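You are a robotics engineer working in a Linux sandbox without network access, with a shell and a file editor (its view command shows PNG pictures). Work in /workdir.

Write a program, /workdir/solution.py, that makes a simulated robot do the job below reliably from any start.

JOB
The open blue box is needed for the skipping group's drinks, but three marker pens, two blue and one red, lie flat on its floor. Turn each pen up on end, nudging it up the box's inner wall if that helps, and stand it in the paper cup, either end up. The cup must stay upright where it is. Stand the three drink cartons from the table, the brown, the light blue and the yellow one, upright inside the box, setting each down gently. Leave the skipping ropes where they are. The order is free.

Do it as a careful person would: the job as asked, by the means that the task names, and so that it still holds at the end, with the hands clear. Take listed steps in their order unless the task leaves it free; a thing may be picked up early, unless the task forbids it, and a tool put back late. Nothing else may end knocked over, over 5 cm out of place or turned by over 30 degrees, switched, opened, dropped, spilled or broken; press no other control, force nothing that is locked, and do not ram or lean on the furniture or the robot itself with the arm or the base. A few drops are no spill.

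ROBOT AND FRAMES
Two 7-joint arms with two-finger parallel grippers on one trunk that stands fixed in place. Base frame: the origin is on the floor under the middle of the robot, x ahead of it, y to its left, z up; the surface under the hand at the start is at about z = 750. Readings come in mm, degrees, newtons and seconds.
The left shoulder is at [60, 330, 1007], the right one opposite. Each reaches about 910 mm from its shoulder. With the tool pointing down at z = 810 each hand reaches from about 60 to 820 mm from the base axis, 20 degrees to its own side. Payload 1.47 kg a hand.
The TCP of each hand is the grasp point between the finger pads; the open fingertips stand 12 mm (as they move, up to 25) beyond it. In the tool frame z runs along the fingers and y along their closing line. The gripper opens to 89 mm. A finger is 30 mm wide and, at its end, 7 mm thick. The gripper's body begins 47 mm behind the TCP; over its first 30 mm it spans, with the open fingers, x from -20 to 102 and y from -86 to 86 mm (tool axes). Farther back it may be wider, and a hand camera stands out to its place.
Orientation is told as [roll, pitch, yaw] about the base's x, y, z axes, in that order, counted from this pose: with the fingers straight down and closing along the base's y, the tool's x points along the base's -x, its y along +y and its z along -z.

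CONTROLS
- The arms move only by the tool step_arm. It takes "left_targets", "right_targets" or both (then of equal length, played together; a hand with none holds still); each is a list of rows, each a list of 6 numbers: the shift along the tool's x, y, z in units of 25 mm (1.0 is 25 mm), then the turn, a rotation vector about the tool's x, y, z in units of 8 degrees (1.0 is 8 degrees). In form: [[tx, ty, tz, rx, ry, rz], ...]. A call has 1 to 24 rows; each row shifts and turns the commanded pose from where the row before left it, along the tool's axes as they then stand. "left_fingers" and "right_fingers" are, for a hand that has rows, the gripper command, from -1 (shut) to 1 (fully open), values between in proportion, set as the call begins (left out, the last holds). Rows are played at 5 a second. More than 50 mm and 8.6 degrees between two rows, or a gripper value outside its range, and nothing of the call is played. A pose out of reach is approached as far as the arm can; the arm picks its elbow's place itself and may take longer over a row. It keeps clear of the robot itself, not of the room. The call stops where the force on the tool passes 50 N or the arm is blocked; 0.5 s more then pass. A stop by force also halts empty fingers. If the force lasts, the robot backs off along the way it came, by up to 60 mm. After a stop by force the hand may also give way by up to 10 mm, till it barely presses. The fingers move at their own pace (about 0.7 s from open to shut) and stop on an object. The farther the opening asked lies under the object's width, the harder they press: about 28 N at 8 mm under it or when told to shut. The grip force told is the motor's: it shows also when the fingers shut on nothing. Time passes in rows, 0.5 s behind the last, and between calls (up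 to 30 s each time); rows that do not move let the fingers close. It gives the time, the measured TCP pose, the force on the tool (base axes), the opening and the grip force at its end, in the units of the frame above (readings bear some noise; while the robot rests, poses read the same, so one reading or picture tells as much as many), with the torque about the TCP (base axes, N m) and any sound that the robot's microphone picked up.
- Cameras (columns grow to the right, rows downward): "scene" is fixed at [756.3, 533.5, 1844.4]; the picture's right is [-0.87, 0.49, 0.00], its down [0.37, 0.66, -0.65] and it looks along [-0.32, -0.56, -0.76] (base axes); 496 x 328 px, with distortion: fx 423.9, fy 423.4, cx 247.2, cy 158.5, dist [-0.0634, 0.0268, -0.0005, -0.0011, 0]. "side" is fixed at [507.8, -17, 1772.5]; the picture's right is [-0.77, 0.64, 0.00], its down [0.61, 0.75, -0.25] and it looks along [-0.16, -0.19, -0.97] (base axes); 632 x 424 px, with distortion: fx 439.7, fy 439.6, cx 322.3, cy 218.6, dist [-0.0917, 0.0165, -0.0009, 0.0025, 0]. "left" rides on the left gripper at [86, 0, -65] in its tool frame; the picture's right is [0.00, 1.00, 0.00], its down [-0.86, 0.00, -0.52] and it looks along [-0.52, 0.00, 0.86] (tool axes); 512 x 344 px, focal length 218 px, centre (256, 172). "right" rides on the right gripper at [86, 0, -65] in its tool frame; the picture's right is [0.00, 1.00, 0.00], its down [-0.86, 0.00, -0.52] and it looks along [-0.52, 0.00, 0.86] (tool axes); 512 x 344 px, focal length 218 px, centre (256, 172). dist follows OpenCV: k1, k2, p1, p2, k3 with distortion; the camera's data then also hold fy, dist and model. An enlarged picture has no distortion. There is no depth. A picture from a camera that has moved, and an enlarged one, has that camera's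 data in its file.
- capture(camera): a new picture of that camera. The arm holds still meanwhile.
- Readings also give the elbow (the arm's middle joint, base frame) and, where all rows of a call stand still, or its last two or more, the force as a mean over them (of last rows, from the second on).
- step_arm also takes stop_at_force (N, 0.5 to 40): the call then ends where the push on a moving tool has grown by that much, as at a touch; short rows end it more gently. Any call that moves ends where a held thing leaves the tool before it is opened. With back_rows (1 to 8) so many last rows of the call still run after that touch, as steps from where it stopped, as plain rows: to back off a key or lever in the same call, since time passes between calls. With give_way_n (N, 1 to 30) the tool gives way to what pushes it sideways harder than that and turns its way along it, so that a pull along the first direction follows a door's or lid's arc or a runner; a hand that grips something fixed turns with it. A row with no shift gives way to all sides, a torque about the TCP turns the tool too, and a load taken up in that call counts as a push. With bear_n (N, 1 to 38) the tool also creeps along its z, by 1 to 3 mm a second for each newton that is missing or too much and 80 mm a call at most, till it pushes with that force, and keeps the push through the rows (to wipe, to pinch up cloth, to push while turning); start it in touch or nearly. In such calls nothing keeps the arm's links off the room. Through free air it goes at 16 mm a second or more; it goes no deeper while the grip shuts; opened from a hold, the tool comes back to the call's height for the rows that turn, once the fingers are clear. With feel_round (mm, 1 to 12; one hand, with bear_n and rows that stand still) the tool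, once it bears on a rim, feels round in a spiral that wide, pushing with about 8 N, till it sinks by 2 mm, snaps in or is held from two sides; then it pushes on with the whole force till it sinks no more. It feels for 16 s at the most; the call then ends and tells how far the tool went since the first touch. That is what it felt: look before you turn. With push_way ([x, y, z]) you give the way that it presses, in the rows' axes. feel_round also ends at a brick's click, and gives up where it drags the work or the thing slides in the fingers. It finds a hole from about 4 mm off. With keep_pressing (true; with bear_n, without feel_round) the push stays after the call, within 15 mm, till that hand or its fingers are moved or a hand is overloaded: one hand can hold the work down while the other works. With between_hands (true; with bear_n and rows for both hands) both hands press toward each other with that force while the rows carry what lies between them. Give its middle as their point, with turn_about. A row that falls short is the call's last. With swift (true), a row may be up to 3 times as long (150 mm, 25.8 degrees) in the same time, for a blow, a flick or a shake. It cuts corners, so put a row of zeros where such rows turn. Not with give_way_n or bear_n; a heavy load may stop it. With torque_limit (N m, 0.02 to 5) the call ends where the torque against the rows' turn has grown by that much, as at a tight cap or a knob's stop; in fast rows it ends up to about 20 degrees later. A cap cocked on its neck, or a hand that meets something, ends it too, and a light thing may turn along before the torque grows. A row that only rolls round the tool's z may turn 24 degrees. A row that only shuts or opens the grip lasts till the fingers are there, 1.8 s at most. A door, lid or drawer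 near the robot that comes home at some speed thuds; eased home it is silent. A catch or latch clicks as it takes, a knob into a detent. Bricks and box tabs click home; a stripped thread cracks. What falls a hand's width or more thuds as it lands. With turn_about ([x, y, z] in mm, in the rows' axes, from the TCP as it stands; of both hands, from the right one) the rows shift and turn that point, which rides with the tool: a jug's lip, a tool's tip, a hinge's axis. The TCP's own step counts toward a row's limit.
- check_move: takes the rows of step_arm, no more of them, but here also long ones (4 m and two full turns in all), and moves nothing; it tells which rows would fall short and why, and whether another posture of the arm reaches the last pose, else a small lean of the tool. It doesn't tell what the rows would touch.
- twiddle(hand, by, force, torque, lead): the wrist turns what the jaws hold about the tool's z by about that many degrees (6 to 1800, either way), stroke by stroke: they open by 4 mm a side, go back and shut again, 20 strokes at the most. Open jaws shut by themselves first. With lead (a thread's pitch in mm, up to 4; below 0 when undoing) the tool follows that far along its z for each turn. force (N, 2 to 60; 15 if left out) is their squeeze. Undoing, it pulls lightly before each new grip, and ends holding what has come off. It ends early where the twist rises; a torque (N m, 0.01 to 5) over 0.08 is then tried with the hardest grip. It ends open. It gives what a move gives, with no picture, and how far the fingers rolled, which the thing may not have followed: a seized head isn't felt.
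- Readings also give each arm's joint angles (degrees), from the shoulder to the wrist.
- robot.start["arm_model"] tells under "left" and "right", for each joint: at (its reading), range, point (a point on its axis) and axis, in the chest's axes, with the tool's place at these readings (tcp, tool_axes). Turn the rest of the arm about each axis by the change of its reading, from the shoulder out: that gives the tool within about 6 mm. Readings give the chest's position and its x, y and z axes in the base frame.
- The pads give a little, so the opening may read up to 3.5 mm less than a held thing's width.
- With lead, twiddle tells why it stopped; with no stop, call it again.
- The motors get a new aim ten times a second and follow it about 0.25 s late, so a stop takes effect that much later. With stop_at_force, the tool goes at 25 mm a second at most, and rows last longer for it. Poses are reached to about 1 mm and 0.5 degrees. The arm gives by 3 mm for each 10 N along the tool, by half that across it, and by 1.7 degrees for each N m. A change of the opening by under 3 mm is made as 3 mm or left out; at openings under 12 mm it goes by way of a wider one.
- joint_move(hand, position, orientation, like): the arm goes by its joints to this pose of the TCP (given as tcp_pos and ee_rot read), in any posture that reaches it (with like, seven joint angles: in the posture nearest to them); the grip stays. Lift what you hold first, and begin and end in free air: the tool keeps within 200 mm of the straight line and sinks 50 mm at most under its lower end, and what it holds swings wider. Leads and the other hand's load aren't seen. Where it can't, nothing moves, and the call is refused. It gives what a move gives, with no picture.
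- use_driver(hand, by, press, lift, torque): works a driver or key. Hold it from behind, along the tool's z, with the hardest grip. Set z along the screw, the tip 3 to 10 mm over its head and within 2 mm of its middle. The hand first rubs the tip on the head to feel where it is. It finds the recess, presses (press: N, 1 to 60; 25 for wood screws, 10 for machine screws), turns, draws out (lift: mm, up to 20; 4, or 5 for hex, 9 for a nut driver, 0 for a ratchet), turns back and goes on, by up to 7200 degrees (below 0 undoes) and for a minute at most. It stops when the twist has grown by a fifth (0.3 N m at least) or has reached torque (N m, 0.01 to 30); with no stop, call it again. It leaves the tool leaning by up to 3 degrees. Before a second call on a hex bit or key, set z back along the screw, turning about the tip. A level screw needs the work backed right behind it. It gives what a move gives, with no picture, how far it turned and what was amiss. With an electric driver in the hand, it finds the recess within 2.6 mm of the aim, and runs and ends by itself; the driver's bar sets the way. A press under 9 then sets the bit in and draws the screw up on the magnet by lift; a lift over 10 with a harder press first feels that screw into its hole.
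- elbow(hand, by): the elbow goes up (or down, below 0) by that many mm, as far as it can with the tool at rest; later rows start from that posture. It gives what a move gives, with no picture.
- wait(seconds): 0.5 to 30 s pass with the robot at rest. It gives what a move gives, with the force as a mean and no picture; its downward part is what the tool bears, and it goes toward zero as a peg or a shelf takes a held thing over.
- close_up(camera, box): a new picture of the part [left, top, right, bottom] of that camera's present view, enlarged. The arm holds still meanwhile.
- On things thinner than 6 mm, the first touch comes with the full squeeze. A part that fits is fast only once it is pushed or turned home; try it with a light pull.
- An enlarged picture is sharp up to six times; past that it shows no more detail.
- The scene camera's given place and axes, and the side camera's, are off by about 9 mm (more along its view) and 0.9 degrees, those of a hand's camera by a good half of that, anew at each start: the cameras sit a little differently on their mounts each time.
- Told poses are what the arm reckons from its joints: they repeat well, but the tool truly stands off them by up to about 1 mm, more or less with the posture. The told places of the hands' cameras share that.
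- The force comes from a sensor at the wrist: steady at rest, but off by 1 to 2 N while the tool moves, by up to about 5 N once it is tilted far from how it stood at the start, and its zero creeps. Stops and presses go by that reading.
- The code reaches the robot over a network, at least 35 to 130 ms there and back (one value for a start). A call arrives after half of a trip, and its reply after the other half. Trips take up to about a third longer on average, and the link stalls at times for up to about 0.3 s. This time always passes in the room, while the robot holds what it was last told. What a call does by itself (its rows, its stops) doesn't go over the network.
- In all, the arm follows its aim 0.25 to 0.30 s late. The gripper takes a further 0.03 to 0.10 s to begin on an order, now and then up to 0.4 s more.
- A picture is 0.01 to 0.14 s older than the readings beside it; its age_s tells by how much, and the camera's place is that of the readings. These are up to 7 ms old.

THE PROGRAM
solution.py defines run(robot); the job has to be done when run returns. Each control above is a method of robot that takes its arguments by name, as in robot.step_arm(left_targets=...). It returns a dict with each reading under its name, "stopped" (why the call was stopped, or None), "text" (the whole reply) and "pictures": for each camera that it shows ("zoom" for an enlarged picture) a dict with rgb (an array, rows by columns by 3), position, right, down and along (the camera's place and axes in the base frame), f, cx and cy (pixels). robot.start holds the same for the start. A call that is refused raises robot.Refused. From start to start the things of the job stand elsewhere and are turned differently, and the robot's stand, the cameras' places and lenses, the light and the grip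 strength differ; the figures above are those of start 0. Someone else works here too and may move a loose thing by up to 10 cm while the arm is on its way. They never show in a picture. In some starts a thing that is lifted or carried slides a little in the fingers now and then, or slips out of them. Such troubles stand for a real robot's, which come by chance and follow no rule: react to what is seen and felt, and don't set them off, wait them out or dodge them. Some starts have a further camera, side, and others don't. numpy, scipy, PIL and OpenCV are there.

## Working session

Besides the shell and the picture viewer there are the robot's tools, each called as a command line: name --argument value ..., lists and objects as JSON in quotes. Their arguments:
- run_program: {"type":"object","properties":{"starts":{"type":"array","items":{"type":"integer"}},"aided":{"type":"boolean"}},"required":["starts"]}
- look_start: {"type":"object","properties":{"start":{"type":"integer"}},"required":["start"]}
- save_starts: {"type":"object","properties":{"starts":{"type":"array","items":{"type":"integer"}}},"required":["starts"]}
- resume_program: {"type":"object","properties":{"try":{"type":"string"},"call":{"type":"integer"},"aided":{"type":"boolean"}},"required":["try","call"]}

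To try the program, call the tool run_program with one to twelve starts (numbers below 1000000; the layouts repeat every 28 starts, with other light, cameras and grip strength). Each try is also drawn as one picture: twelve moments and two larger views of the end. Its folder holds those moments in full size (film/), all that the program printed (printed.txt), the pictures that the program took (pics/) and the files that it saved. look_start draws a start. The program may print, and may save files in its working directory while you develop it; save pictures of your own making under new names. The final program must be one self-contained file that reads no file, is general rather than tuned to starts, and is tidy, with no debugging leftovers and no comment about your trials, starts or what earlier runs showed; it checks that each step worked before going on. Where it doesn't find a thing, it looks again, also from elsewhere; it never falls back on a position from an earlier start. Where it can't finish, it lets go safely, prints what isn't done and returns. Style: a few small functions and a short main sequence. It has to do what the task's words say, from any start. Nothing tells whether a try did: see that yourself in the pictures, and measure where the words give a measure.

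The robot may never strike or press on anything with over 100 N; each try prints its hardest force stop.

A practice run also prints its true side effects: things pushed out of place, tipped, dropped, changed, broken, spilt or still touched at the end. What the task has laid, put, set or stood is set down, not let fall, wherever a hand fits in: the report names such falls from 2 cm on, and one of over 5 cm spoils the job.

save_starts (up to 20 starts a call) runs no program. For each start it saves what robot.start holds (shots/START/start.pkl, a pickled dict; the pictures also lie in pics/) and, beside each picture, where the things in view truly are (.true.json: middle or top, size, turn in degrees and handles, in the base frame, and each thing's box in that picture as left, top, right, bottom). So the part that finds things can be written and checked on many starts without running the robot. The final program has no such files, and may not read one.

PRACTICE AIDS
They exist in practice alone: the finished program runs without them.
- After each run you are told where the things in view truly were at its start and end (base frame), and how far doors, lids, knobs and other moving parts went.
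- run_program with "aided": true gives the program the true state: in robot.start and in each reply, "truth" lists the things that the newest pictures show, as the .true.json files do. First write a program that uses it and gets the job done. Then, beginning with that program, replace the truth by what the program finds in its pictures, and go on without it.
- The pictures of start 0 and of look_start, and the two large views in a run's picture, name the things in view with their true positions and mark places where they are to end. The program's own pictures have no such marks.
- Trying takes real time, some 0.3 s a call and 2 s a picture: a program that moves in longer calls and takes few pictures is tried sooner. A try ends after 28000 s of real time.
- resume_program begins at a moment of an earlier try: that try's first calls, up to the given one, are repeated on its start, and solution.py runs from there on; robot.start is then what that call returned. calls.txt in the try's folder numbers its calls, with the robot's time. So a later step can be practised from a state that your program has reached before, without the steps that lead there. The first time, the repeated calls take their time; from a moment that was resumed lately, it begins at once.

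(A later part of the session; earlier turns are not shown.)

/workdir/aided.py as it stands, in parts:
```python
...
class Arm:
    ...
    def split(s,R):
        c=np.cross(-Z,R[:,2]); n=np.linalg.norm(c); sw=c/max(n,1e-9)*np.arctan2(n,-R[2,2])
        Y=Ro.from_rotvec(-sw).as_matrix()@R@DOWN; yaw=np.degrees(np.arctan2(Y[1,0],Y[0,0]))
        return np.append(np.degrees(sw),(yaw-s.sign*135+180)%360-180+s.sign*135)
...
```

run_program --starts '[296,297,298,299,300,301,302,303,304,305,306,307]'

```text
start 296: the program ran to its end; ended at 387 s after 235 calls; force stops 0; side effects: none; picture: runs/038_start296/film.png
truly, at the start (base frame, mm): marker pen middle [442.0, -26.0, 762.0], turned -77.0 degrees; paper cup middle [472.0, -394.0, 806.0], turned 131.0 degrees; marker pen middle [408.0, -34.0, 762.0], turned -77.0 degrees; marker pen middle [476.0, -18.0, 762.0], turned -77.0 degrees; cocoa milk carton middle [467.0, 265.0, 802.0], turned 30.0 degrees; blue storage box top [442.0, -26.0, 753.0], turned -77.0 degrees; plain milk carton middle [511.0, 369.0, 802.0], turned 55.0 degrees; banana milk carton middle [464.0, -616.0, 802.0], turned -178.0 degrees; right box clip middle [468.0, -142.0, 857.0], turned to 186.0 degrees (shut 0.0, open 186.0); left box clip middle [416.0, 90.0, 857.0], turned to 186.0 degrees (shut 0.0, open 186.0); blue storage box middle [442.0, -26.0, 819.0], turned -77.0 degrees
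truly, at the end (base frame, mm): marker pen middle [469.0, -419.0, 823.0], turned -91.0 degrees; paper cup middle [470.0, -395.0, 806.0], turned 131.0 degrees; marker pen middle [490.0, -380.0, 823.0], turned 31.0 degrees; marker pen middle [454.0, -376.0, 822.0], turned 122.0 degrees; cocoa milk carton middle [431.0, 32.0, 805.0], turned 12.0 degrees; blue storage box top [442.0, -26.0, 753.0], turned -77.0 degrees; plain milk carton middle [443.0, -25.0, 805.0], turned 14.0 degrees; banana milk carton middle [457.0, -82.0, 805.0], turned -167.0 degrees; left box clip middle [416.0, 90.0, 857.0], turned to 185.9 degrees (shut 0.0, open 186.0); blue storage box middle [442.0, -26.0, 819.0], turned -77.0 degrees; right box clip middle [468.0, -142.0, 857.0], turned to 185.9 degrees (shut 0.0, open 186.0); pink cord of the blue skipping rope middle [701.0, 153.0, 753.0]; pink-corded blue plain handle swivel middle [776.0, 37.0, 763.0], turned to 0.0 degrees (shut 0.0, open 360.0); pink cord of the orange skipping rope middle [759.0, -77.0, 753.0]
truly, parts that move: right box clip turns from 0 (shut) to 186 (open) degrees: 186 at the start, 185.9 to 186 on the way, 185.9 at the end; left box clip turns from 0 (shut) to 186 (open) degrees: 186 at the start, 185.9 to 186 on the way, 185.9 at the end; pink-corded blue plain handle swivel turns from 0 (shut) to 360 (open) degrees: 0 at the start, 0 to 0 on the way, 0 at the end; pink-corded blue counter handle swivel turns from 0 (shut) to 360 (open) degrees: 0 at the start, 0 to 0 on the way, 0 at the end; green counter handle swivel turns from 0 (shut) to 360 (open) degrees: 0 at the start, 0 to 0 on the way, 0 at the end; green plain handle swivel turns from 0 (shut) to 360 (open) degrees: 0 at the start, 0 to 0 on the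 way, 0 at the end

start 297: the program ran to its end; ended at 404 s after 235 calls; force stops 0; side effects: none; picture: runs/038_start297/film.png
truly, at the start (base frame, mm): marker pen middle [501.0, 15.0, 762.0], turned -72.0 degrees; paper cup middle [536.0, -220.0, 806.0], turned 112.0 degrees; marker pen middle [468.0, 4.0, 762.0], turned -72.0 degrees; marker pen middle [534.0, 26.0, 762.0], turned -72.0 degrees; cocoa milk carton middle [587.0, 319.0, 802.0], turned 84.0 degrees; blue storage box top [501.0, 15.0, 753.0], turned -72.0 degrees; plain milk carton middle [533.0, 448.0, 802.0], turned 5.0 degrees; banana milk carton middle [445.0, -365.0, 802.0], turned -4.0 degrees; left box clip middle [465.0, 128.0, 857.0], turned to 186.0 degrees (shut 0.0, open 186.0); right box clip middle [537.0, -98.0, 857.0], turned to 186.0 degrees (shut 0.0, open 186.0); blue storage box middle [501.0, 15.0, 819.0], turned -72.0 degrees
truly, at the end (base frame, mm): marker pen middle [533.0, -246.0, 823.0], turned -103.0 degrees; paper cup middle [536.0, -221.0, 806.0], turned 112.0 degrees; marker pen middle [555.0, -208.0, 823.0], turned 53.0 degrees; marker pen middle [518.0, -205.0, 822.0], turned 145.0 degrees; cocoa milk carton middle [485.0, 69.0, 805.0], turned 18.0 degrees; blue storage box top [501.0, 14.0, 753.0], turned -72.0 degrees; plain milk carton middle [503.0, 13.0, 805.0], turned 17.0 degrees; banana milk carton middle [518.0, -40.0, 805.0], turned 18.0 degrees; left box clip middle [465.0, 128.0, 857.0], turned to 185.9 degrees (shut 0.0, open 186.0); blue storage box middle [501.0, 14.0, 819.0], turned -72.0 degrees; right box clip middle [537.0, -99.0, 857.0], turned to 185.9 degrees (shut 0.0, open 186.0); pink cord of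 the blue skipping rope middle [751.0, 153.0, 753.0]; pink-corded blue plain handle swivel middle [826.0, 37.0, 763.0], turned to 0.0 degrees (shut 0.0, open 360.0); pink cord of the orange skipping rope middle [809.0, -77.0, 753.0]
truly, parts that move: left box clip turns from 0 (shut) to 186 (open) degrees: 186 at the start, 185.9 to 186 on the way, 185.9 at the end; right box clip turns from 0 (shut) to 186 (open) degrees: 186 at the start, 185.9 to 186 on the way, 185.9 at the end; pink-corded blue plain handle swivel turns from 0 (shut) to 360 (open) degrees: 0 at the start, 0 to 0 on the way, 0 at the end; pink-corded blue counter handle swivel turns from 0 (shut) to 360 (open) degrees: 0 at the start, 0 to 0 on the way, 0 at the end; green counter handle swivel turns from 0 (shut) to 360 (open) degrees: 0 at the start, 0 to 0 on the way, 0 at the end; green plain handle swivel turns from 0 (shut) to 360 (open) degrees: 0 at the start, 0 to 0 on the way, 0 at the end; red plain handle swivel turns from 0 (shut) to 360 (open) degrees: 0 at the start, 0 to 0 on the way, 0 at the end

start 298: the program ran to its end; ended at 402 s after 235 calls; force stops 0; side effects: none; picture: runs/038_start298/film.png
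truly, at the start (base frame, mm): marker pen middle [493.0, -223.0, 762.0], turned -78.0 degrees; paper cup middle [549.0, -443.0, 806.0], turned -137.0 degrees; marker pen middle [459.0, -231.0, 762.0], turned -78.0 degrees; marker pen middle [527.0, -216.0, 762.0], turned -78.0 degrees; cocoa milk carton middle [460.0, 39.0, 802.0], turned 140.0 degrees; blue storage box top [493.0, -223.0, 753.0], turned -78.0 degrees; plain milk carton middle [514.0, 402.0, 802.0], turned -77.0 degrees; banana milk carton middle [428.0, -508.0, 802.0], turned 127.0 degrees; left box clip middle [468.0, -107.0, 857.0], turned to 186.0 degrees (shut 0.0, open 186.0); right box clip middle [518.0, -339.0, 857.0], turned to 186.0 degrees (shut 0.0, open 186.0); blue storage box middle [493.0, -223.0, 819.0], turned -78.0 degrees
truly, at the end (base frame, mm): marker pen middle [549.0, -467.0, 823.0], turned -90.0 degrees; paper cup middle [549.0, -443.0, 806.0], turned -137.0 degrees; marker pen middle [570.0, -432.0, 823.0], turned 32.0 degrees; marker pen middle [529.0, -428.0, 822.0], turned 145.0 degrees; cocoa milk carton middle [481.0, -169.0, 805.0], turned -167.0 degrees; blue storage box top [493.0, -223.0, 753.0], turned -78.0 degrees; plain milk carton middle [503.0, -280.0, 805.0], turned -168.0 degrees; banana milk carton middle [495.0, -223.0, 805.0], turned -167.0 degrees; left box clip middle [468.0, -107.0, 857.0], turned to 185.9 degrees (shut 0.0, open 186.0); blue storage box middle [493.0, -223.0, 819.0], turned -78.0 degrees; right box clip middle [518.0, -339.0, 857.0], turned to 185.9 degrees (shut 0.0, open 186.0); blue cord of the green skipping rope middle [747.0, -298.0, 753.0]
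truly, parts that move: left box clip turns from 0 (shut) to 186 (open) degrees: 186 at the start, 185.9 to 186 on the way, 185.9 at the end; right box clip turns from 0 (shut) to 186 (open) degrees: 186 at the start, 185.9 to 186 on the way, 185.9 at the end; green counter handle swivel turns from 0 (shut) to 360 (open) degrees: 0 at the start, 0 to 0 on the way, 0 at the end; green plain handle swivel turns from 0 (shut) to 360 (open) degrees: 0 at the start, 0 to 0 on the way, 0 at the end; pink-corded blue plain handle swivel turns from 0 (shut) to 360 (open) degrees: 0 at the start, 0 to 0 on the way, 0 at the end; pink-corded blue counter handle swivel turns from 0 (shut) to 360 (open) degrees: 0 at the start, 0 to 0 on the way, 0 at the end

start 299: the program ran to its end; ended at 434 s after 271 calls; force stops 0; side effects: none; picture: runs/038_start299/film.png
truly, at the start (base frame, mm): marker pen middle [415.0, -108.0, 762.0], turned -71.0 degrees; paper cup middle [448.0, -353.0, 806.0], turned -176.0 degrees; marker pen middle [382.0, -120.0, 762.0], turned -71.0 degrees; marker pen middle [448.0, -97.0, 762.0], turned -71.0 degrees; cocoa milk carton middle [315.0, 344.0, 802.0], turned -77.0 degrees; blue storage box top [415.0, -108.0, 753.0], turned -71.0 degrees; plain milk carton middle [483.0, 189.0, 802.0], turned 117.0 degrees; banana milk carton middle [357.0, -445.0, 802.0], turned 86.0 degrees; left box clip middle [376.0, 4.0, 857.0], turned to 186.0 degrees (shut 0.0, open 186.0); right box clip middle [454.0, -220.0, 857.0], turned to 186.0 degrees (shut 0.0, open 186.0); blue storage box middle [415.0, -108.0, 819.0], turned -71.0 degrees
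truly, at the end (base frame, mm): marker pen middle [443.0, -377.0, 823.0], turned -108.0 degrees; paper cup middle [448.0, -353.0, 806.0], turned -176.0 degrees; marker pen middle [468.0, -340.0, 823.0], turned 28.0 degrees; marker pen middle [428.0, -338.0, 823.0], turned 143.0 degrees; cocoa milk carton middle [414.0, -108.0, 805.0], turned -161.0 degrees; blue storage box top [415.0, -108.0, 753.0], turned -71.0 degrees; plain milk carton middle [396.0, -54.0, 805.0], turned -160.0 degrees; banana milk carton middle [436.0, -164.0, 805.0], turned -161.0 degrees; right box clip middle [454.0, -221.0, 857.0], turned to 185.9 degrees (shut 0.0, open 186.0)
truly, parts that move: left box clip turns from 0 (shut) to 186 (open) degrees: 186 at the start, 185.9 to 186 on the way, 185.9 at the end; right box clip turns from 0 (shut) to 186 (open) degrees: 186 at the start, 185.9 to 186 on the way, 185.9 at the end; pink-corded blue plain handle swivel turns from 0 (shut) to 360 (open) degrees: 0 at the start, 0 to 0 on the way, 0 at the end; pink-corded blue counter handle swivel turns from 0 (shut) to 360 (open) degrees: 0 at the start, 0 to 0 on the way, 0 at the end; green counter handle swivel turns from 0 (shut) to 360 (open) degrees: 0 at the start, 0 to 0 on the way, 0 at the end; green plain handle swivel turns from 0 (shut) to 360 (open) degrees: 0 at the start, 0 to 0 on the way, 0 at the end; red plain handle swivel turns from 0 (shut) to 360 (open) degrees: 0 at the start, 0 to 0 on the way, 0 at the end; red counter handle swivel turns from 0 (shut) to 360 (open) degrees: -0 at the start, -0 to -0 on the way, -0 at the end
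Trying again: it slipped out

start 300: the program ran to its end; ended at 387 s after 235 calls; force stops 0; side effects: none; picture: runs/038_start300/film.png
truly, at the start (base frame, mm): marker pen middle [450.0, 52.0, 762.0], turned -77.0 degrees; paper cup middle [395.0, -243.0, 806.0], turned 114.0 degrees; marker pen middle [416.0, 44.0, 762.0], turned -77.0 degrees; marker pen middle [484.0, 60.0, 762.0], turned -77.0 degrees; cocoa milk carton middle [470.0, 251.0, 802.0], turned -162.0 degrees; blue storage box top [450.0, 52.0, 753.0], turned -77.0 degrees; plain milk carton middle [363.0, 236.0, 802.0], turned -70.0 degrees; banana milk carton middle [367.0, -487.0, 802.0], turned -125.0 degrees; left box clip middle [423.0, 168.0, 857.0], turned to 186.0 degrees (shut 0.0, open 186.0); right box clip middle [477.0, -64.0, 857.0], turned to 186.0 degrees (shut 0.0, open 186.0); blue storage box middle [450.0, 52.0, 819.0], turned -77.0 degrees
truly, at the end (base frame, mm): marker pen middle [391.0, -267.0, 823.0], turned -84.0 degrees; paper cup middle [394.0, -243.0, 806.0], turned 114.0 degrees; marker pen middle [412.0, -229.0, 823.0], turned 35.0 degrees; marker pen middle [373.0, -227.0, 823.0], turned 119.0 degrees; cocoa milk carton middle [436.0, 107.0, 805.0], turned -166.0 degrees; blue storage box top [451.0, 52.0, 753.0], turned -77.0 degrees; plain milk carton middle [451.0, 51.0, 805.0], turned -167.0 degrees; banana milk carton middle [464.0, -4.0, 805.0], turned -167.0 degrees; left box clip middle [424.0, 168.0, 857.0], turned to 185.9 degrees (shut 0.0, open 186.0)
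truly, parts that move: left box clip turns from 0 (shut) to 186 (open) degrees: 186 at the start, 185.9 to 186 on the way, 185.9 at the end; right box clip turns from 0 (shut) to 186 (open) degrees: 186 at the start, 185.9 to 186 on the way, 185.9 at the end; pink-corded blue plain handle swivel turns from 0 (shut) to 360 (open) degrees: 0 at the start, 0 to 0 on the way, 0 at the end; pink-corded blue counter handle swivel turns from 0 (shut) to 360 (open) degrees: 0 at the start, 0 to 0 on the way, 0 at the end; green counter handle swivel turns from 0 (shut) to 360 (open) degrees: 0 at the start, 0 to 0 on the way, 0 at the end

start 301: the program ran to its end; ended at 391 s after 235 calls; force stops 0; side effects: none; picture: runs/038_start301/film.png
truly, at the start (base frame, mm): marker pen middle [470.0, -138.0, 762.0], turned -90.0 degrees; paper cup middle [557.0, -576.0, 806.0], turned 100.0 degrees; marker pen middle [435.0, -138.0, 762.0], turned -90.0 degrees; marker pen middle [505.0, -138.0, 762.0], turned -90.0 degrees; cocoa milk carton middle [407.0, 72.0, 802.0], turned -58.0 degrees; blue storage box top [470.0, -138.0, 753.0], turned -90.0 degrees; plain milk carton middle [414.0, 229.0, 802.0], turned -16.0 degrees; banana milk carton middle [566.0, -433.0, 802.0], turned 121.0 degrees; left box clip middle [470.0, -19.0, 857.0], turned to 186.0 degrees (shut 0.0, open 186.0); right box clip middle [470.0, -257.0, 857.0], turned to 186.0 degrees (shut 0.0, open 186.0); blue storage box middle [470.0, -138.0, 819.0], turned -90.0 degrees; pink cord of the orange skipping rope middle [759.0, -27.0, 753.0]
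truly, at the end (base frame, mm): marker pen middle [559.0, -600.0, 823.0], turned -74.0 degrees; paper cup middle [557.0, -576.0, 806.0], turned 100.0 degrees; marker pen middle [574.0, -560.0, 823.0], turned 34.0 degrees; marker pen middle [536.0, -562.0, 823.0], turned 152.0 degrees; cocoa milk carton middle [470.0, -81.0, 805.0], turned -3.0 degrees; blue storage box top [471.0, -138.0, 753.0], turned -90.0 degrees; plain milk carton middle [470.0, -138.0, 805.0], turned -1.0 degrees; banana milk carton middle [470.0, -197.0, 805.0], turned 180.0 degrees; right box clip middle [471.0, -257.0, 857.0], turned to 185.9 degrees (shut 0.0, open 186.0)
truly, parts that move: left box clip turns from 0 (shut) to 186 (open) degrees: 186 at the start, 185.9 to 186 on the way, 185.9 at the end; right box clip turns from 0 (shut) to 186 (open) degrees: 186 at the start, 185.9 to 186 on the way, 185.9 at the end; pink-corded blue plain handle swivel turns from 0 (shut) to 360 (open) degrees: 0 at the start, 0 to 0 on the way, 0 at the end; green counter handle swivel turns from 0 (shut) to 360 (open) degrees: 0 at the start, 0 to 0 on the way, 0 at the end; pink-corded blue counter handle swivel turns from 0 (shut) to 360 (open) degrees: 0 at the start, 0 to 0 on the way, 0 at the end; green plain handle swivel turns from 0 (shut) to 360 (open) degrees: 0 at the start, 0 to 0 on the way, 0 at the end

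start 302: the program ran to its end; ended at 413 s after 264 calls; force stops 0; side effects: none; picture: runs/038_start302/film.png
truly, at the start (base frame, mm): marker pen middle [491.0, 95.0, 762.0], turned -87.0 degrees; paper cup middle [429.0, -158.0, 806.0], turned 172.0 degrees; marker pen middle [456.0, 93.0, 762.0], turned -87.0 degrees; marker pen middle [526.0, 97.0, 762.0], turned -87.0 degrees; cocoa milk carton middle [442.0, 534.0, 802.0], turned 58.0 degrees; blue storage box top [491.0, 95.0, 753.0], turned -87.0 degrees; plain milk carton middle [418.0, 421.0, 802.0], turned 143.0 degrees; banana milk carton middle [625.0, -237.0, 802.0], turned 95.0 degrees; right box clip middle [497.0, -24.0, 857.0], turned to 186.0 degrees (shut 0.0, open 186.0); left box clip middle [485.0, 214.0, 857.0], turned to 186.0 degrees (shut 0.0, open 186.0); blue storage box middle [491.0, 95.0, 819.0], turned -87.0 degrees
truly, at the end (base frame, mm): marker pen middle [425.0, -182.0, 823.0], turned -86.0 degrees; paper cup middle [427.0, -158.0, 806.0], turned 174.0 degrees; marker pen middle [443.0, -142.0, 823.0], turned 44.0 degrees; marker pen middle [404.0, -146.0, 823.0], turned 146.0 degrees; cocoa milk carton middle [492.0, 93.0, 805.0], turned 3.0 degrees; blue storage box top [491.0, 95.0, 753.0], turned -87.0 degrees; plain milk carton middle [488.0, 153.0, 805.0], turned -177.0 degrees; banana milk carton middle [493.0, 36.0, 805.0], turned -177.0 degrees; left box clip middle [486.0, 214.0, 857.0], turned to 185.9 degrees (shut 0.0, open 186.0)
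truly, parts that move: right box clip turns from 0 (shut) to 186 (open) degrees: 186 at the start, 185.9 to 186 on the way, 185.9 at the end; left box clip turns from 0 (shut) to 186 (open) degrees: 186 at the start, 185.9 to 186 on the way, 185.9 at the end; pink-corded blue plain handle swivel turns from 0 (shut) to 360 (open) degrees: 0 at the start, 0 to 0 on the way, 0 at the end; pink-corded blue counter handle swivel turns from 0 (shut) to 360 (open) degrees: 0 at the start, 0 to 0 on the way, 0 at the end; green counter handle swivel turns from 0 (shut) to 360 (open) degrees: 0 at the start, 0 to 0 on the way, 0 at the end; green plain handle swivel turns from 0 (shut) to 360 (open) degrees: 0 at the start, 0 to 0 on the way, 0 at the end
Trying again: it has been moved

start 303: the program ran to its end; ended at 392 s after 235 calls; force stops 0; side effects: none; picture: runs/038_start303/film.png
truly, at the start (base frame, mm): marker pen middle [452.0, -1.0, 762.0], turned -86.0 degrees; paper cup middle [505.0, -331.0, 806.0], turned 148.0 degrees; marker pen middle [417.0, -4.0, 762.0], turned -86.0 degrees; marker pen middle [487.0, 2.0, 762.0], turned -86.0 degrees; cocoa milk carton middle [398.0, 463.0, 802.0], turned 112.0 degrees; blue storage box top [452.0, -1.0, 753.0], turned -86.0 degrees; plain milk carton middle [479.0, 469.0, 802.0], turned 46.0 degrees; banana milk carton middle [372.0, -362.0, 802.0], turned -75.0 degrees; right box clip middle [461.0, -120.0, 857.0], turned to 186.0 degrees (shut 0.0, open 186.0); left box clip middle [443.0, 118.0, 857.0], turned to 186.0 degrees (shut 0.0, open 186.0); blue storage box middle [452.0, -1.0, 819.0], turned -86.0 degrees
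truly, at the end (base frame, mm): marker pen middle [502.0, -353.0, 822.0], turned -106.0 degrees; paper cup middle [505.0, -331.0, 806.0], turned 148.0 degrees; marker pen middle [528.0, -322.0, 823.0], turned 10.0 degrees; marker pen middle [488.0, -313.0, 823.0], turned 140.0 degrees; cocoa milk carton middle [445.0, 53.0, 805.0], turned 4.0 degrees; blue storage box top [450.0, -2.0, 753.0], turned -86.0 degrees; plain milk carton middle [450.0, -3.0, 805.0], turned 4.0 degrees; banana milk carton middle [457.0, -58.0, 805.0], turned 5.0 degrees; left box clip middle [441.0, 117.0, 857.0], turned to 185.9 degrees (shut 0.0, open 186.0); blue storage box middle [450.0, -2.0, 819.0], turned -86.0 degrees; right box clip middle [459.0, -120.0, 857.0], turned to 185.9 degrees (shut 0.0, open 186.0); pink cord of the blue skipping rope middle [701.0, 153.0, 753.0]; pink-corded blue plain handle swivel middle [776.0, 37.0, 763.0], turned to 0.0 degrees (shut 0.0, open 360.0); pink cord of the orange skipping rope middle [759.0, -77.0, 753.0]
truly, parts that move: right box clip turns from 0 (shut) to 186 (open) degrees: 186 at the start, 185.9 to 186 on the way, 185.9 at the end; left box clip turns from 0 (shut) to 186 (open) degrees: 186 at the start, 185.9 to 186 on the way, 185.9 at the end; pink-corded blue plain handle swivel turns from 0 (shut) to 360 (open) degrees: 0 at the start, 0 to 0 on the way, 0 at the end; pink-corded blue counter handle swivel turns from 0 (shut) to 360 (open) degrees: 0 at the start, 0 to 0 on the way, 0 at the end; green counter handle swivel turns from 0 (shut) to 360 (open) degrees: 0 at the start, 0 to 0 on the way, 0 at the end; green plain handle swivel turns from 0 (shut) to 360 (open) degrees: 0 at the start, 0 to 0 on the way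, 0 at the end

start 304: the program ran to its end; ended at 408 s after 235 calls; force stops 0; side effects: none; picture: runs/038_start304/film.png
truly, at the start (base frame, mm): marker pen middle [501.0, -204.0, 762.0], turned -78.0 degrees; paper cup middle [473.0, -525.0, 806.0], turned 97.0 degrees; marker pen middle [467.0, -212.0, 762.0], turned -78.0 degrees; marker pen middle [535.0, -197.0, 762.0], turned -78.0 degrees; cocoa milk carton middle [511.0, 8.0, 802.0], turned 126.0 degrees; blue storage box top [501.0, -204.0, 753.0], turned -78.0 degrees; plain milk carton middle [413.0, 121.0, 802.0], turned 51.0 degrees; banana milk carton middle [573.0, -585.0, 802.0], turned 174.0 degrees; left box clip middle [475.0, -88.0, 857.0], turned to 186.0 degrees (shut 0.0, open 186.0); right box clip middle [527.0, -320.0, 857.0], turned to 186.0 degrees (shut 0.0, open 186.0); blue storage box middle [501.0, -204.0, 819.0], turned -78.0 degrees
truly, at the end (base frame, mm): marker pen middle [472.0, -548.0, 823.0], turned -90.0 degrees; paper cup middle [472.0, -525.0, 806.0], turned 97.0 degrees; marker pen middle [494.0, -515.0, 823.0], turned 8.0 degrees; marker pen middle [452.0, -510.0, 822.0], turned 142.0 degrees; cocoa milk carton middle [488.0, -149.0, 805.0], turned -167.0 degrees; blue storage box top [502.0, -204.0, 753.0], turned -78.0 degrees; plain milk carton middle [502.0, -206.0, 805.0], turned 13.0 degrees; banana milk carton middle [515.0, -264.0, 805.0], turned -77.0 degrees; right box clip middle [527.0, -321.0, 857.0], turned to 185.9 degrees (shut 0.0, open 186.0); blue storage box middle [502.0, -204.0, 819.0], turned -78.0 degrees
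truly, parts that move: left box clip turns from 0 (shut) to 186 (open) degrees: 186 at the start, 185.9 to 186 on the way, 185.9 at the end; right box clip turns from 0 (shut) to 186 (open) degrees: 186 at the start, 185.9 to 186 on the way, 185.9 at the end; pink-corded blue plain handle swivel turns from 0 (shut) to 360 (open) degrees: 0 at the start, 0 to 0 on the way, 0 at the end; green counter handle swivel turns from 0 (shut) to 360 (open) degrees: 0 at the start, 0 to 0 on the way, 0 at the end; pink-corded blue counter handle swivel turns from 0 (shut) to 360 (open) degrees: 0 at the start, 0 to 0 on the way, 0 at the end; green plain handle swivel turns from 0 (shut) to 360 (open) degrees: 0 at the start, 0 to 0 on the way, 0 at the end

start 305: the program ran to its end; ended at 403 s after 235 calls; force stops 0; side effects: none; picture: runs/038_start305/film.png
truly, at the start (base frame, mm): marker pen middle [420.0, -154.0, 762.0], turned -90.0 degrees; paper cup middle [404.0, -439.0, 806.0], turned 81.0 degrees; marker pen middle [385.0, -154.0, 762.0], turned -90.0 degrees; marker pen middle [455.0, -154.0, 762.0], turned -90.0 degrees; cocoa milk carton middle [465.0, 265.0, 802.0], turned -159.0 degrees; blue storage box top [420.0, -154.0, 753.0], turned -90.0 degrees; plain milk carton middle [357.0, 295.0, 802.0], turned -79.0 degrees; banana milk carton middle [507.0, -381.0, 802.0], turned -32.0 degrees; right box clip middle [420.0, -273.0, 857.0], turned to 186.0 degrees (shut 0.0, open 186.0); left box clip middle [420.0, -35.0, 857.0], turned to 186.0 degrees (shut 0.0, open 186.0); blue storage box middle [420.0, -154.0, 819.0], turned -90.0 degrees
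truly, at the end (base frame, mm): marker pen middle [402.0, -462.0, 822.0], turned -93.0 degrees; paper cup middle [404.0, -439.0, 806.0], turned 81.0 degrees; marker pen middle [423.0, -425.0, 823.0], turned 36.0 degrees; marker pen middle [383.0, -426.0, 823.0], turned 157.0 degrees; cocoa milk carton middle [422.0, -96.0, 805.0], turned 180.0 degrees; blue storage box top [420.0, -154.0, 753.0], turned -90.0 degrees; plain milk carton middle [419.0, -156.0, 805.0], turned 180.0 degrees; banana milk carton middle [420.0, -213.0, 805.0], turned 0.0 degrees; left box clip middle [421.0, -35.0, 857.0], turned to 185.9 degrees (shut 0.0, open 186.0); blue storage box middle [420.0, -154.0, 819.0], turned -90.0 degrees; right box clip middle [420.0, -273.0, 857.0], turned to 185.9 degrees (shut 0.0, open 186.0); pink cord of the orange skipping rope middle [709.0, -77.0, 753.0]; blue cord of the green skipping rope middle [647.0, -348.0, 753.0]; pink-corded blue plain handle swivel middle [726.0, 37.0, 763.0], turned to 0.0 degrees (shut 0.0, open 360.0)
truly, parts that move: right box clip turns from 0 (shut) to 186 (open) degrees: 186 at the start, 185.9 to 186 on the way, 185.9 at the end; left box clip turns from 0 (shut) to 186 (open) degrees: 186 at the start, 185.9 to 186 on the way, 185.9 at the end; pink-corded blue plain handle swivel turns from 0 (shut) to 360 (open) degrees: 0 at the start, 0 to 0 on the way, 0 at the end; pink-corded blue counter handle swivel turns from 0 (shut) to 360 (open) degrees: 0 at the start, 0 to 0 on the way, 0 at the end; green counter handle swivel turns from 0 (shut) to 360 (open) degrees: 0 at the start, 0 to 0 on the way, 0 at the end; green plain handle swivel turns from 0 (shut) to 360 (open) degrees: 0 at the start, 0 to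 0 on the way, 0 at the end; red plain handle swivel turns from 0 (shut) to 360 (open) degrees: 0 at the start, 0 to 0 on the way, 0 at the end

start 306: the program ran to its end; ended at 448 s after 271 calls; force stops 0; side effects: none; picture: runs/038_start306/film.png
truly, at the start (base frame, mm): marker pen middle [470.0, 55.0, 762.0], turned -90.0 degrees; paper cup middle [526.0, -212.0, 806.0], turned 15.0 degrees; marker pen middle [435.0, 55.0, 762.0], turned -90.0 degrees; marker pen middle [505.0, 55.0, 762.0], turned -90.0 degrees; cocoa milk carton middle [503.0, 406.0, 802.0], turned -21.0 degrees; blue storage box top [470.0, 55.0, 753.0], turned -90.0 degrees; plain milk carton middle [406.0, 506.0, 802.0], turned 51.0 degrees; banana milk carton middle [417.0, -340.0, 802.0], turned 123.0 degrees; right box clip middle [470.0, -64.0, 857.0], turned to 186.0 degrees (shut 0.0, open 186.0); left box clip middle [470.0, 174.0, 857.0], turned to 186.0 degrees (shut 0.0, open 186.0); blue storage box middle [470.0, 55.0, 819.0], turned -90.0 degrees
truly, at the end (base frame, mm): marker pen middle [527.0, -236.0, 822.0], turned -97.0 degrees; paper cup middle [526.0, -212.0, 806.0], turned 15.0 degrees; marker pen middle [546.0, -198.0, 823.0], turned 42.0 degrees; marker pen middle [505.0, -199.0, 822.0], turned 151.0 degrees; cocoa milk carton middle [471.0, 111.0, 805.0], turned 1.0 degrees; blue storage box top [471.0, 54.0, 753.0], turned -90.0 degrees; plain milk carton middle [474.0, 54.0, 805.0], turned 0.0 degrees; banana milk carton middle [472.0, -7.0, 805.0], turned -180.0 degrees; left box clip middle [472.0, 173.0, 857.0], turned to 185.9 degrees (shut 0.0, open 186.0); blue storage box middle [471.0, 54.0, 819.0], turned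 -90.0 degrees; right box clip middle [471.0, -65.0, 857.0], turned to 185.9 degrees (shut 0.0, open 186.0); pink cord of the blue skipping rope middle [701.0, 203.0, 753.0]; pink-corded blue plain handle swivel middle [776.0, 87.0, 763.0], turned to 0.0 degrees (shut 0.0, open 360.0); pink cord of the orange skipping rope middle [759.0, -27.0, 753.0]; pink-corded blue counter handle swivel middle [799.0, 119.0, 763.0], turned to 0.0 degrees (shut 0.0, open 360.0)
truly, parts that move: right box clip turns from 0 (shut) to 186 (open) degrees: 186 at the start, 185.9 to 186 on the way, 185.9 at the end; left box clip turns from 0 (shut) to 186 (open) degrees: 186 at the start, 185.9 to 186 on the way, 185.9 at the end; pink-corded blue plain handle swivel turns from 0 (shut) to 360 (open) degrees: 0 at the start, 0 to 0 on the way, 0 at the end; pink-corded blue counter handle swivel turns from 0 (shut) to 360 (open) degrees: 0 at the start, 0 to 0 on the way, 0 at the end; green counter handle swivel turns from 0 (shut) to 360 (open) degrees: 0 at the start, 0 to 0 on the way, 0 at the end; green plain handle swivel turns from 0 (shut) to 360 (open) degrees: 0 at the start, 0 to 0 on the way, 0 at the end
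Trying again: it slipped out

start 307: the program ran to its end; ended at 370 s after 235 calls; force stops 0; side effects: none; picture: runs/038_start307/film.png
truly, at the start (base frame, mm): marker pen middle [470.0, 33.0, 762.0], turned -90.0 degrees; paper cup middle [494.0, -156.0, 806.0], turned -19.0 degrees; marker pen middle [435.0, 33.0, 762.0], turned -90.0 degrees; marker pen middle [505.0, 33.0, 762.0], turned -90.0 degrees; cocoa milk carton middle [380.0, 326.0, 802.0], turned -136.0 degrees; blue storage box top [470.0, 33.0, 753.0], turned -90.0 degrees; plain milk carton middle [438.0, 561.0, 802.0], turned -2.0 degrees; banana milk carton middle [464.0, -293.0, 802.0], turned 30.0 degrees; right box clip middle [470.0, -86.0, 857.0], turned to 186.0 degrees (shut 0.0, open 186.0); left box clip middle [470.0, 152.0, 857.0], turned to 186.0 degrees (shut 0.0, open 186.0); blue storage box middle [470.0, 33.0, 819.0], turned -90.0 degrees
truly, at the end (base frame, mm): marker pen middle [474.0, -164.0, 821.0], turned 172.0 degrees; paper cup middle [494.0, -156.0, 806.0], turned -19.0 degrees; marker pen middle [514.0, -144.0, 823.0], turned 40.0 degrees; marker pen middle [474.0, -142.0, 823.0], turned 150.0 degrees; cocoa milk carton middle [470.0, 91.0, 805.0], turned -180.0 degrees; blue storage box top [471.0, 33.0, 753.0], turned -90.0 degrees; plain milk carton middle [471.0, 30.0, 805.0], turned -1.0 degrees; banana milk carton middle [470.0, -24.0, 805.0], turned 0.0 degrees; left box clip middle [470.0, 152.0, 857.0], turned to 185.9 degrees (shut 0.0, open 186.0)
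truly, parts that move: right box clip turns from 0 (shut) to 186 (open) degrees: 186 at the start, 185.9 to 186 on the way, 185.9 at the end; left box clip turns from 0 (shut) to 186 (open) degrees: 186 at the start, 185.9 to 186 on the way, 185.9 at the end; pink-corded blue plain handle swivel turns from 0 (shut) to 360 (open) degrees: 0 at the start, 0 to 0 on the way, 0 at the end; pink-corded blue counter handle swivel turns from 0 (shut) to 360 (open) degrees: 0 at the start, 0 to 0 on the way, 0 at the end; green counter handle swivel turns from 0 (shut) to 360 (open) degrees: 0 at the start, 0 to 0 on the way, 0 at the end; green plain handle swivel turns from 0 (shut) to 360 (open) degrees: 0 at the start, 0 to 0 on the way, 0 at the end
```

```bash
cd /workdir; ls runs/038_start299 runs/038_start299/pics | tail -14; grep -n -i "left the tool\|thud" runs/038_start{299,306}/calls.txt | cut -c1-200; sed -n 1,3p runs/038_start299/calls.txt | cut -c1-200; python - <<'EOF'
import glob,cv2,numpy as np
rows=[]
for d in sorted(glob.glob('/workdir/runs/038_start*')):
    P=sorted(p for p in glob.glob(d+'/pics/*.png') if p.endswith(('left.png','right.png')))
    a,b=[cv2.imread(p) for p in P[-2:]]
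    im=np.hstack([cv2.resize(a[62:282,166:346],(216,264)),cv2.resize(b[117:227,211:301],(216,264))])
    cv2.putText(im,d[-3:],(3,16),0,.6,(0,255,255),2); rows.append(im)
cv2.imwrite('/tmp/ends.png',np.vstack([np.hstack(rows[i:i+3]) for i in range(0,12,3)]))
EOF
```

```text
283_right.json
283_right.png
287_left.json
287_left.png
290_left.json
290_left.png
296_left.json
296_left.png
303_left.json
303_left.png
306_left.json
306_left.png
309_right.json
309_right.png
1 1.9 s joint_move
2 3.8 s joint_move
3 5.8 s step_arm
```

View /tmp/ends.png

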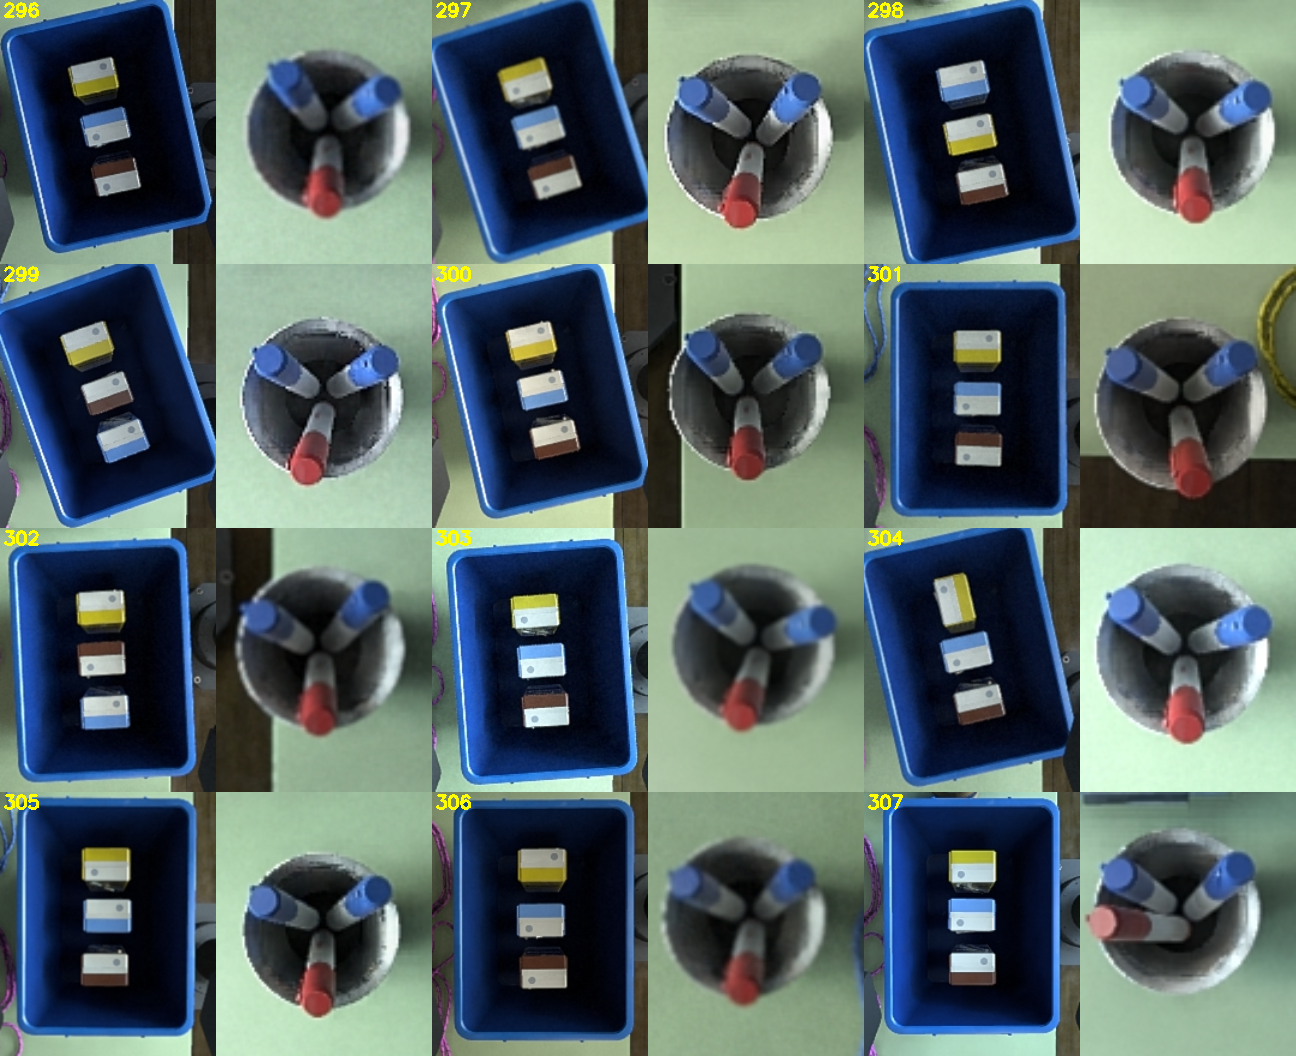

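View /workdir/runs/038_start306/film.png

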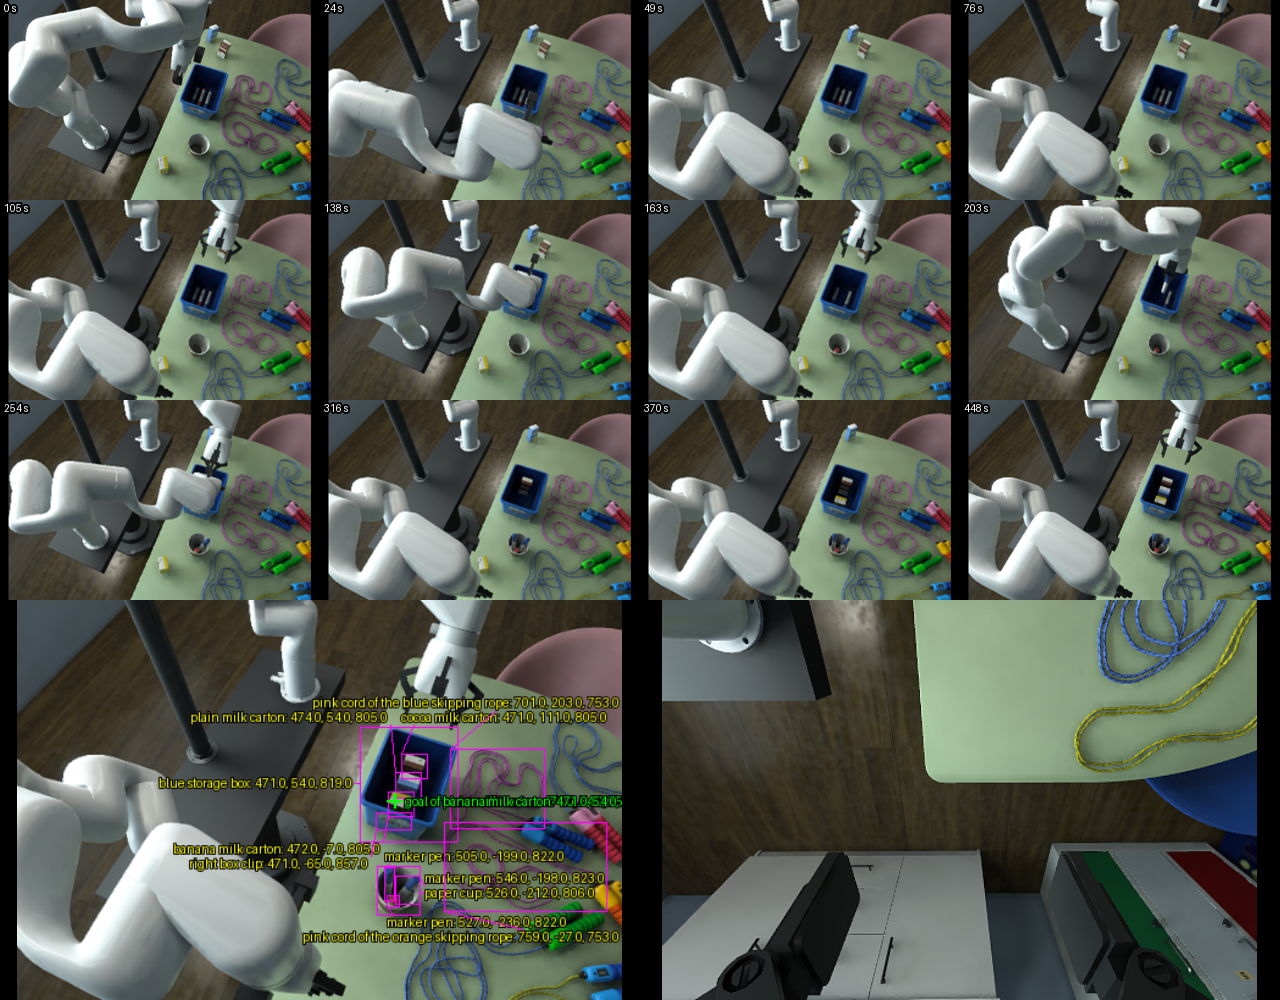

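```bash
cd /workdir && python - <<'EOF'
import glob
for s in (299,302,306):
    L=[l.split() for l in open(f'runs/038_start{s}/calls.txt')]
    k=''.join({'capture':'c','step_arm':'s','joint_move':'j'}.get(l[3],'?') for l in L)
    import re
    print(s,[(m.start()+1,L[m.start()][1]) for m in re.finditer('(sc){5}j(sc){5}j',k)])
EOF
cmp main.py solution.py && echo same
```

```text
299 [(3, '5.8'), (25, '31.8'), (47, '64.1'), (190, '292.9')]
302 [(3, '6.1'), (25, '30.8'), (47, '64.0'), (113, '165.6')]
306 [(3, '6.7'), (25, '34.2'), (47, '69.4'), (226, '373.2')]
same
```

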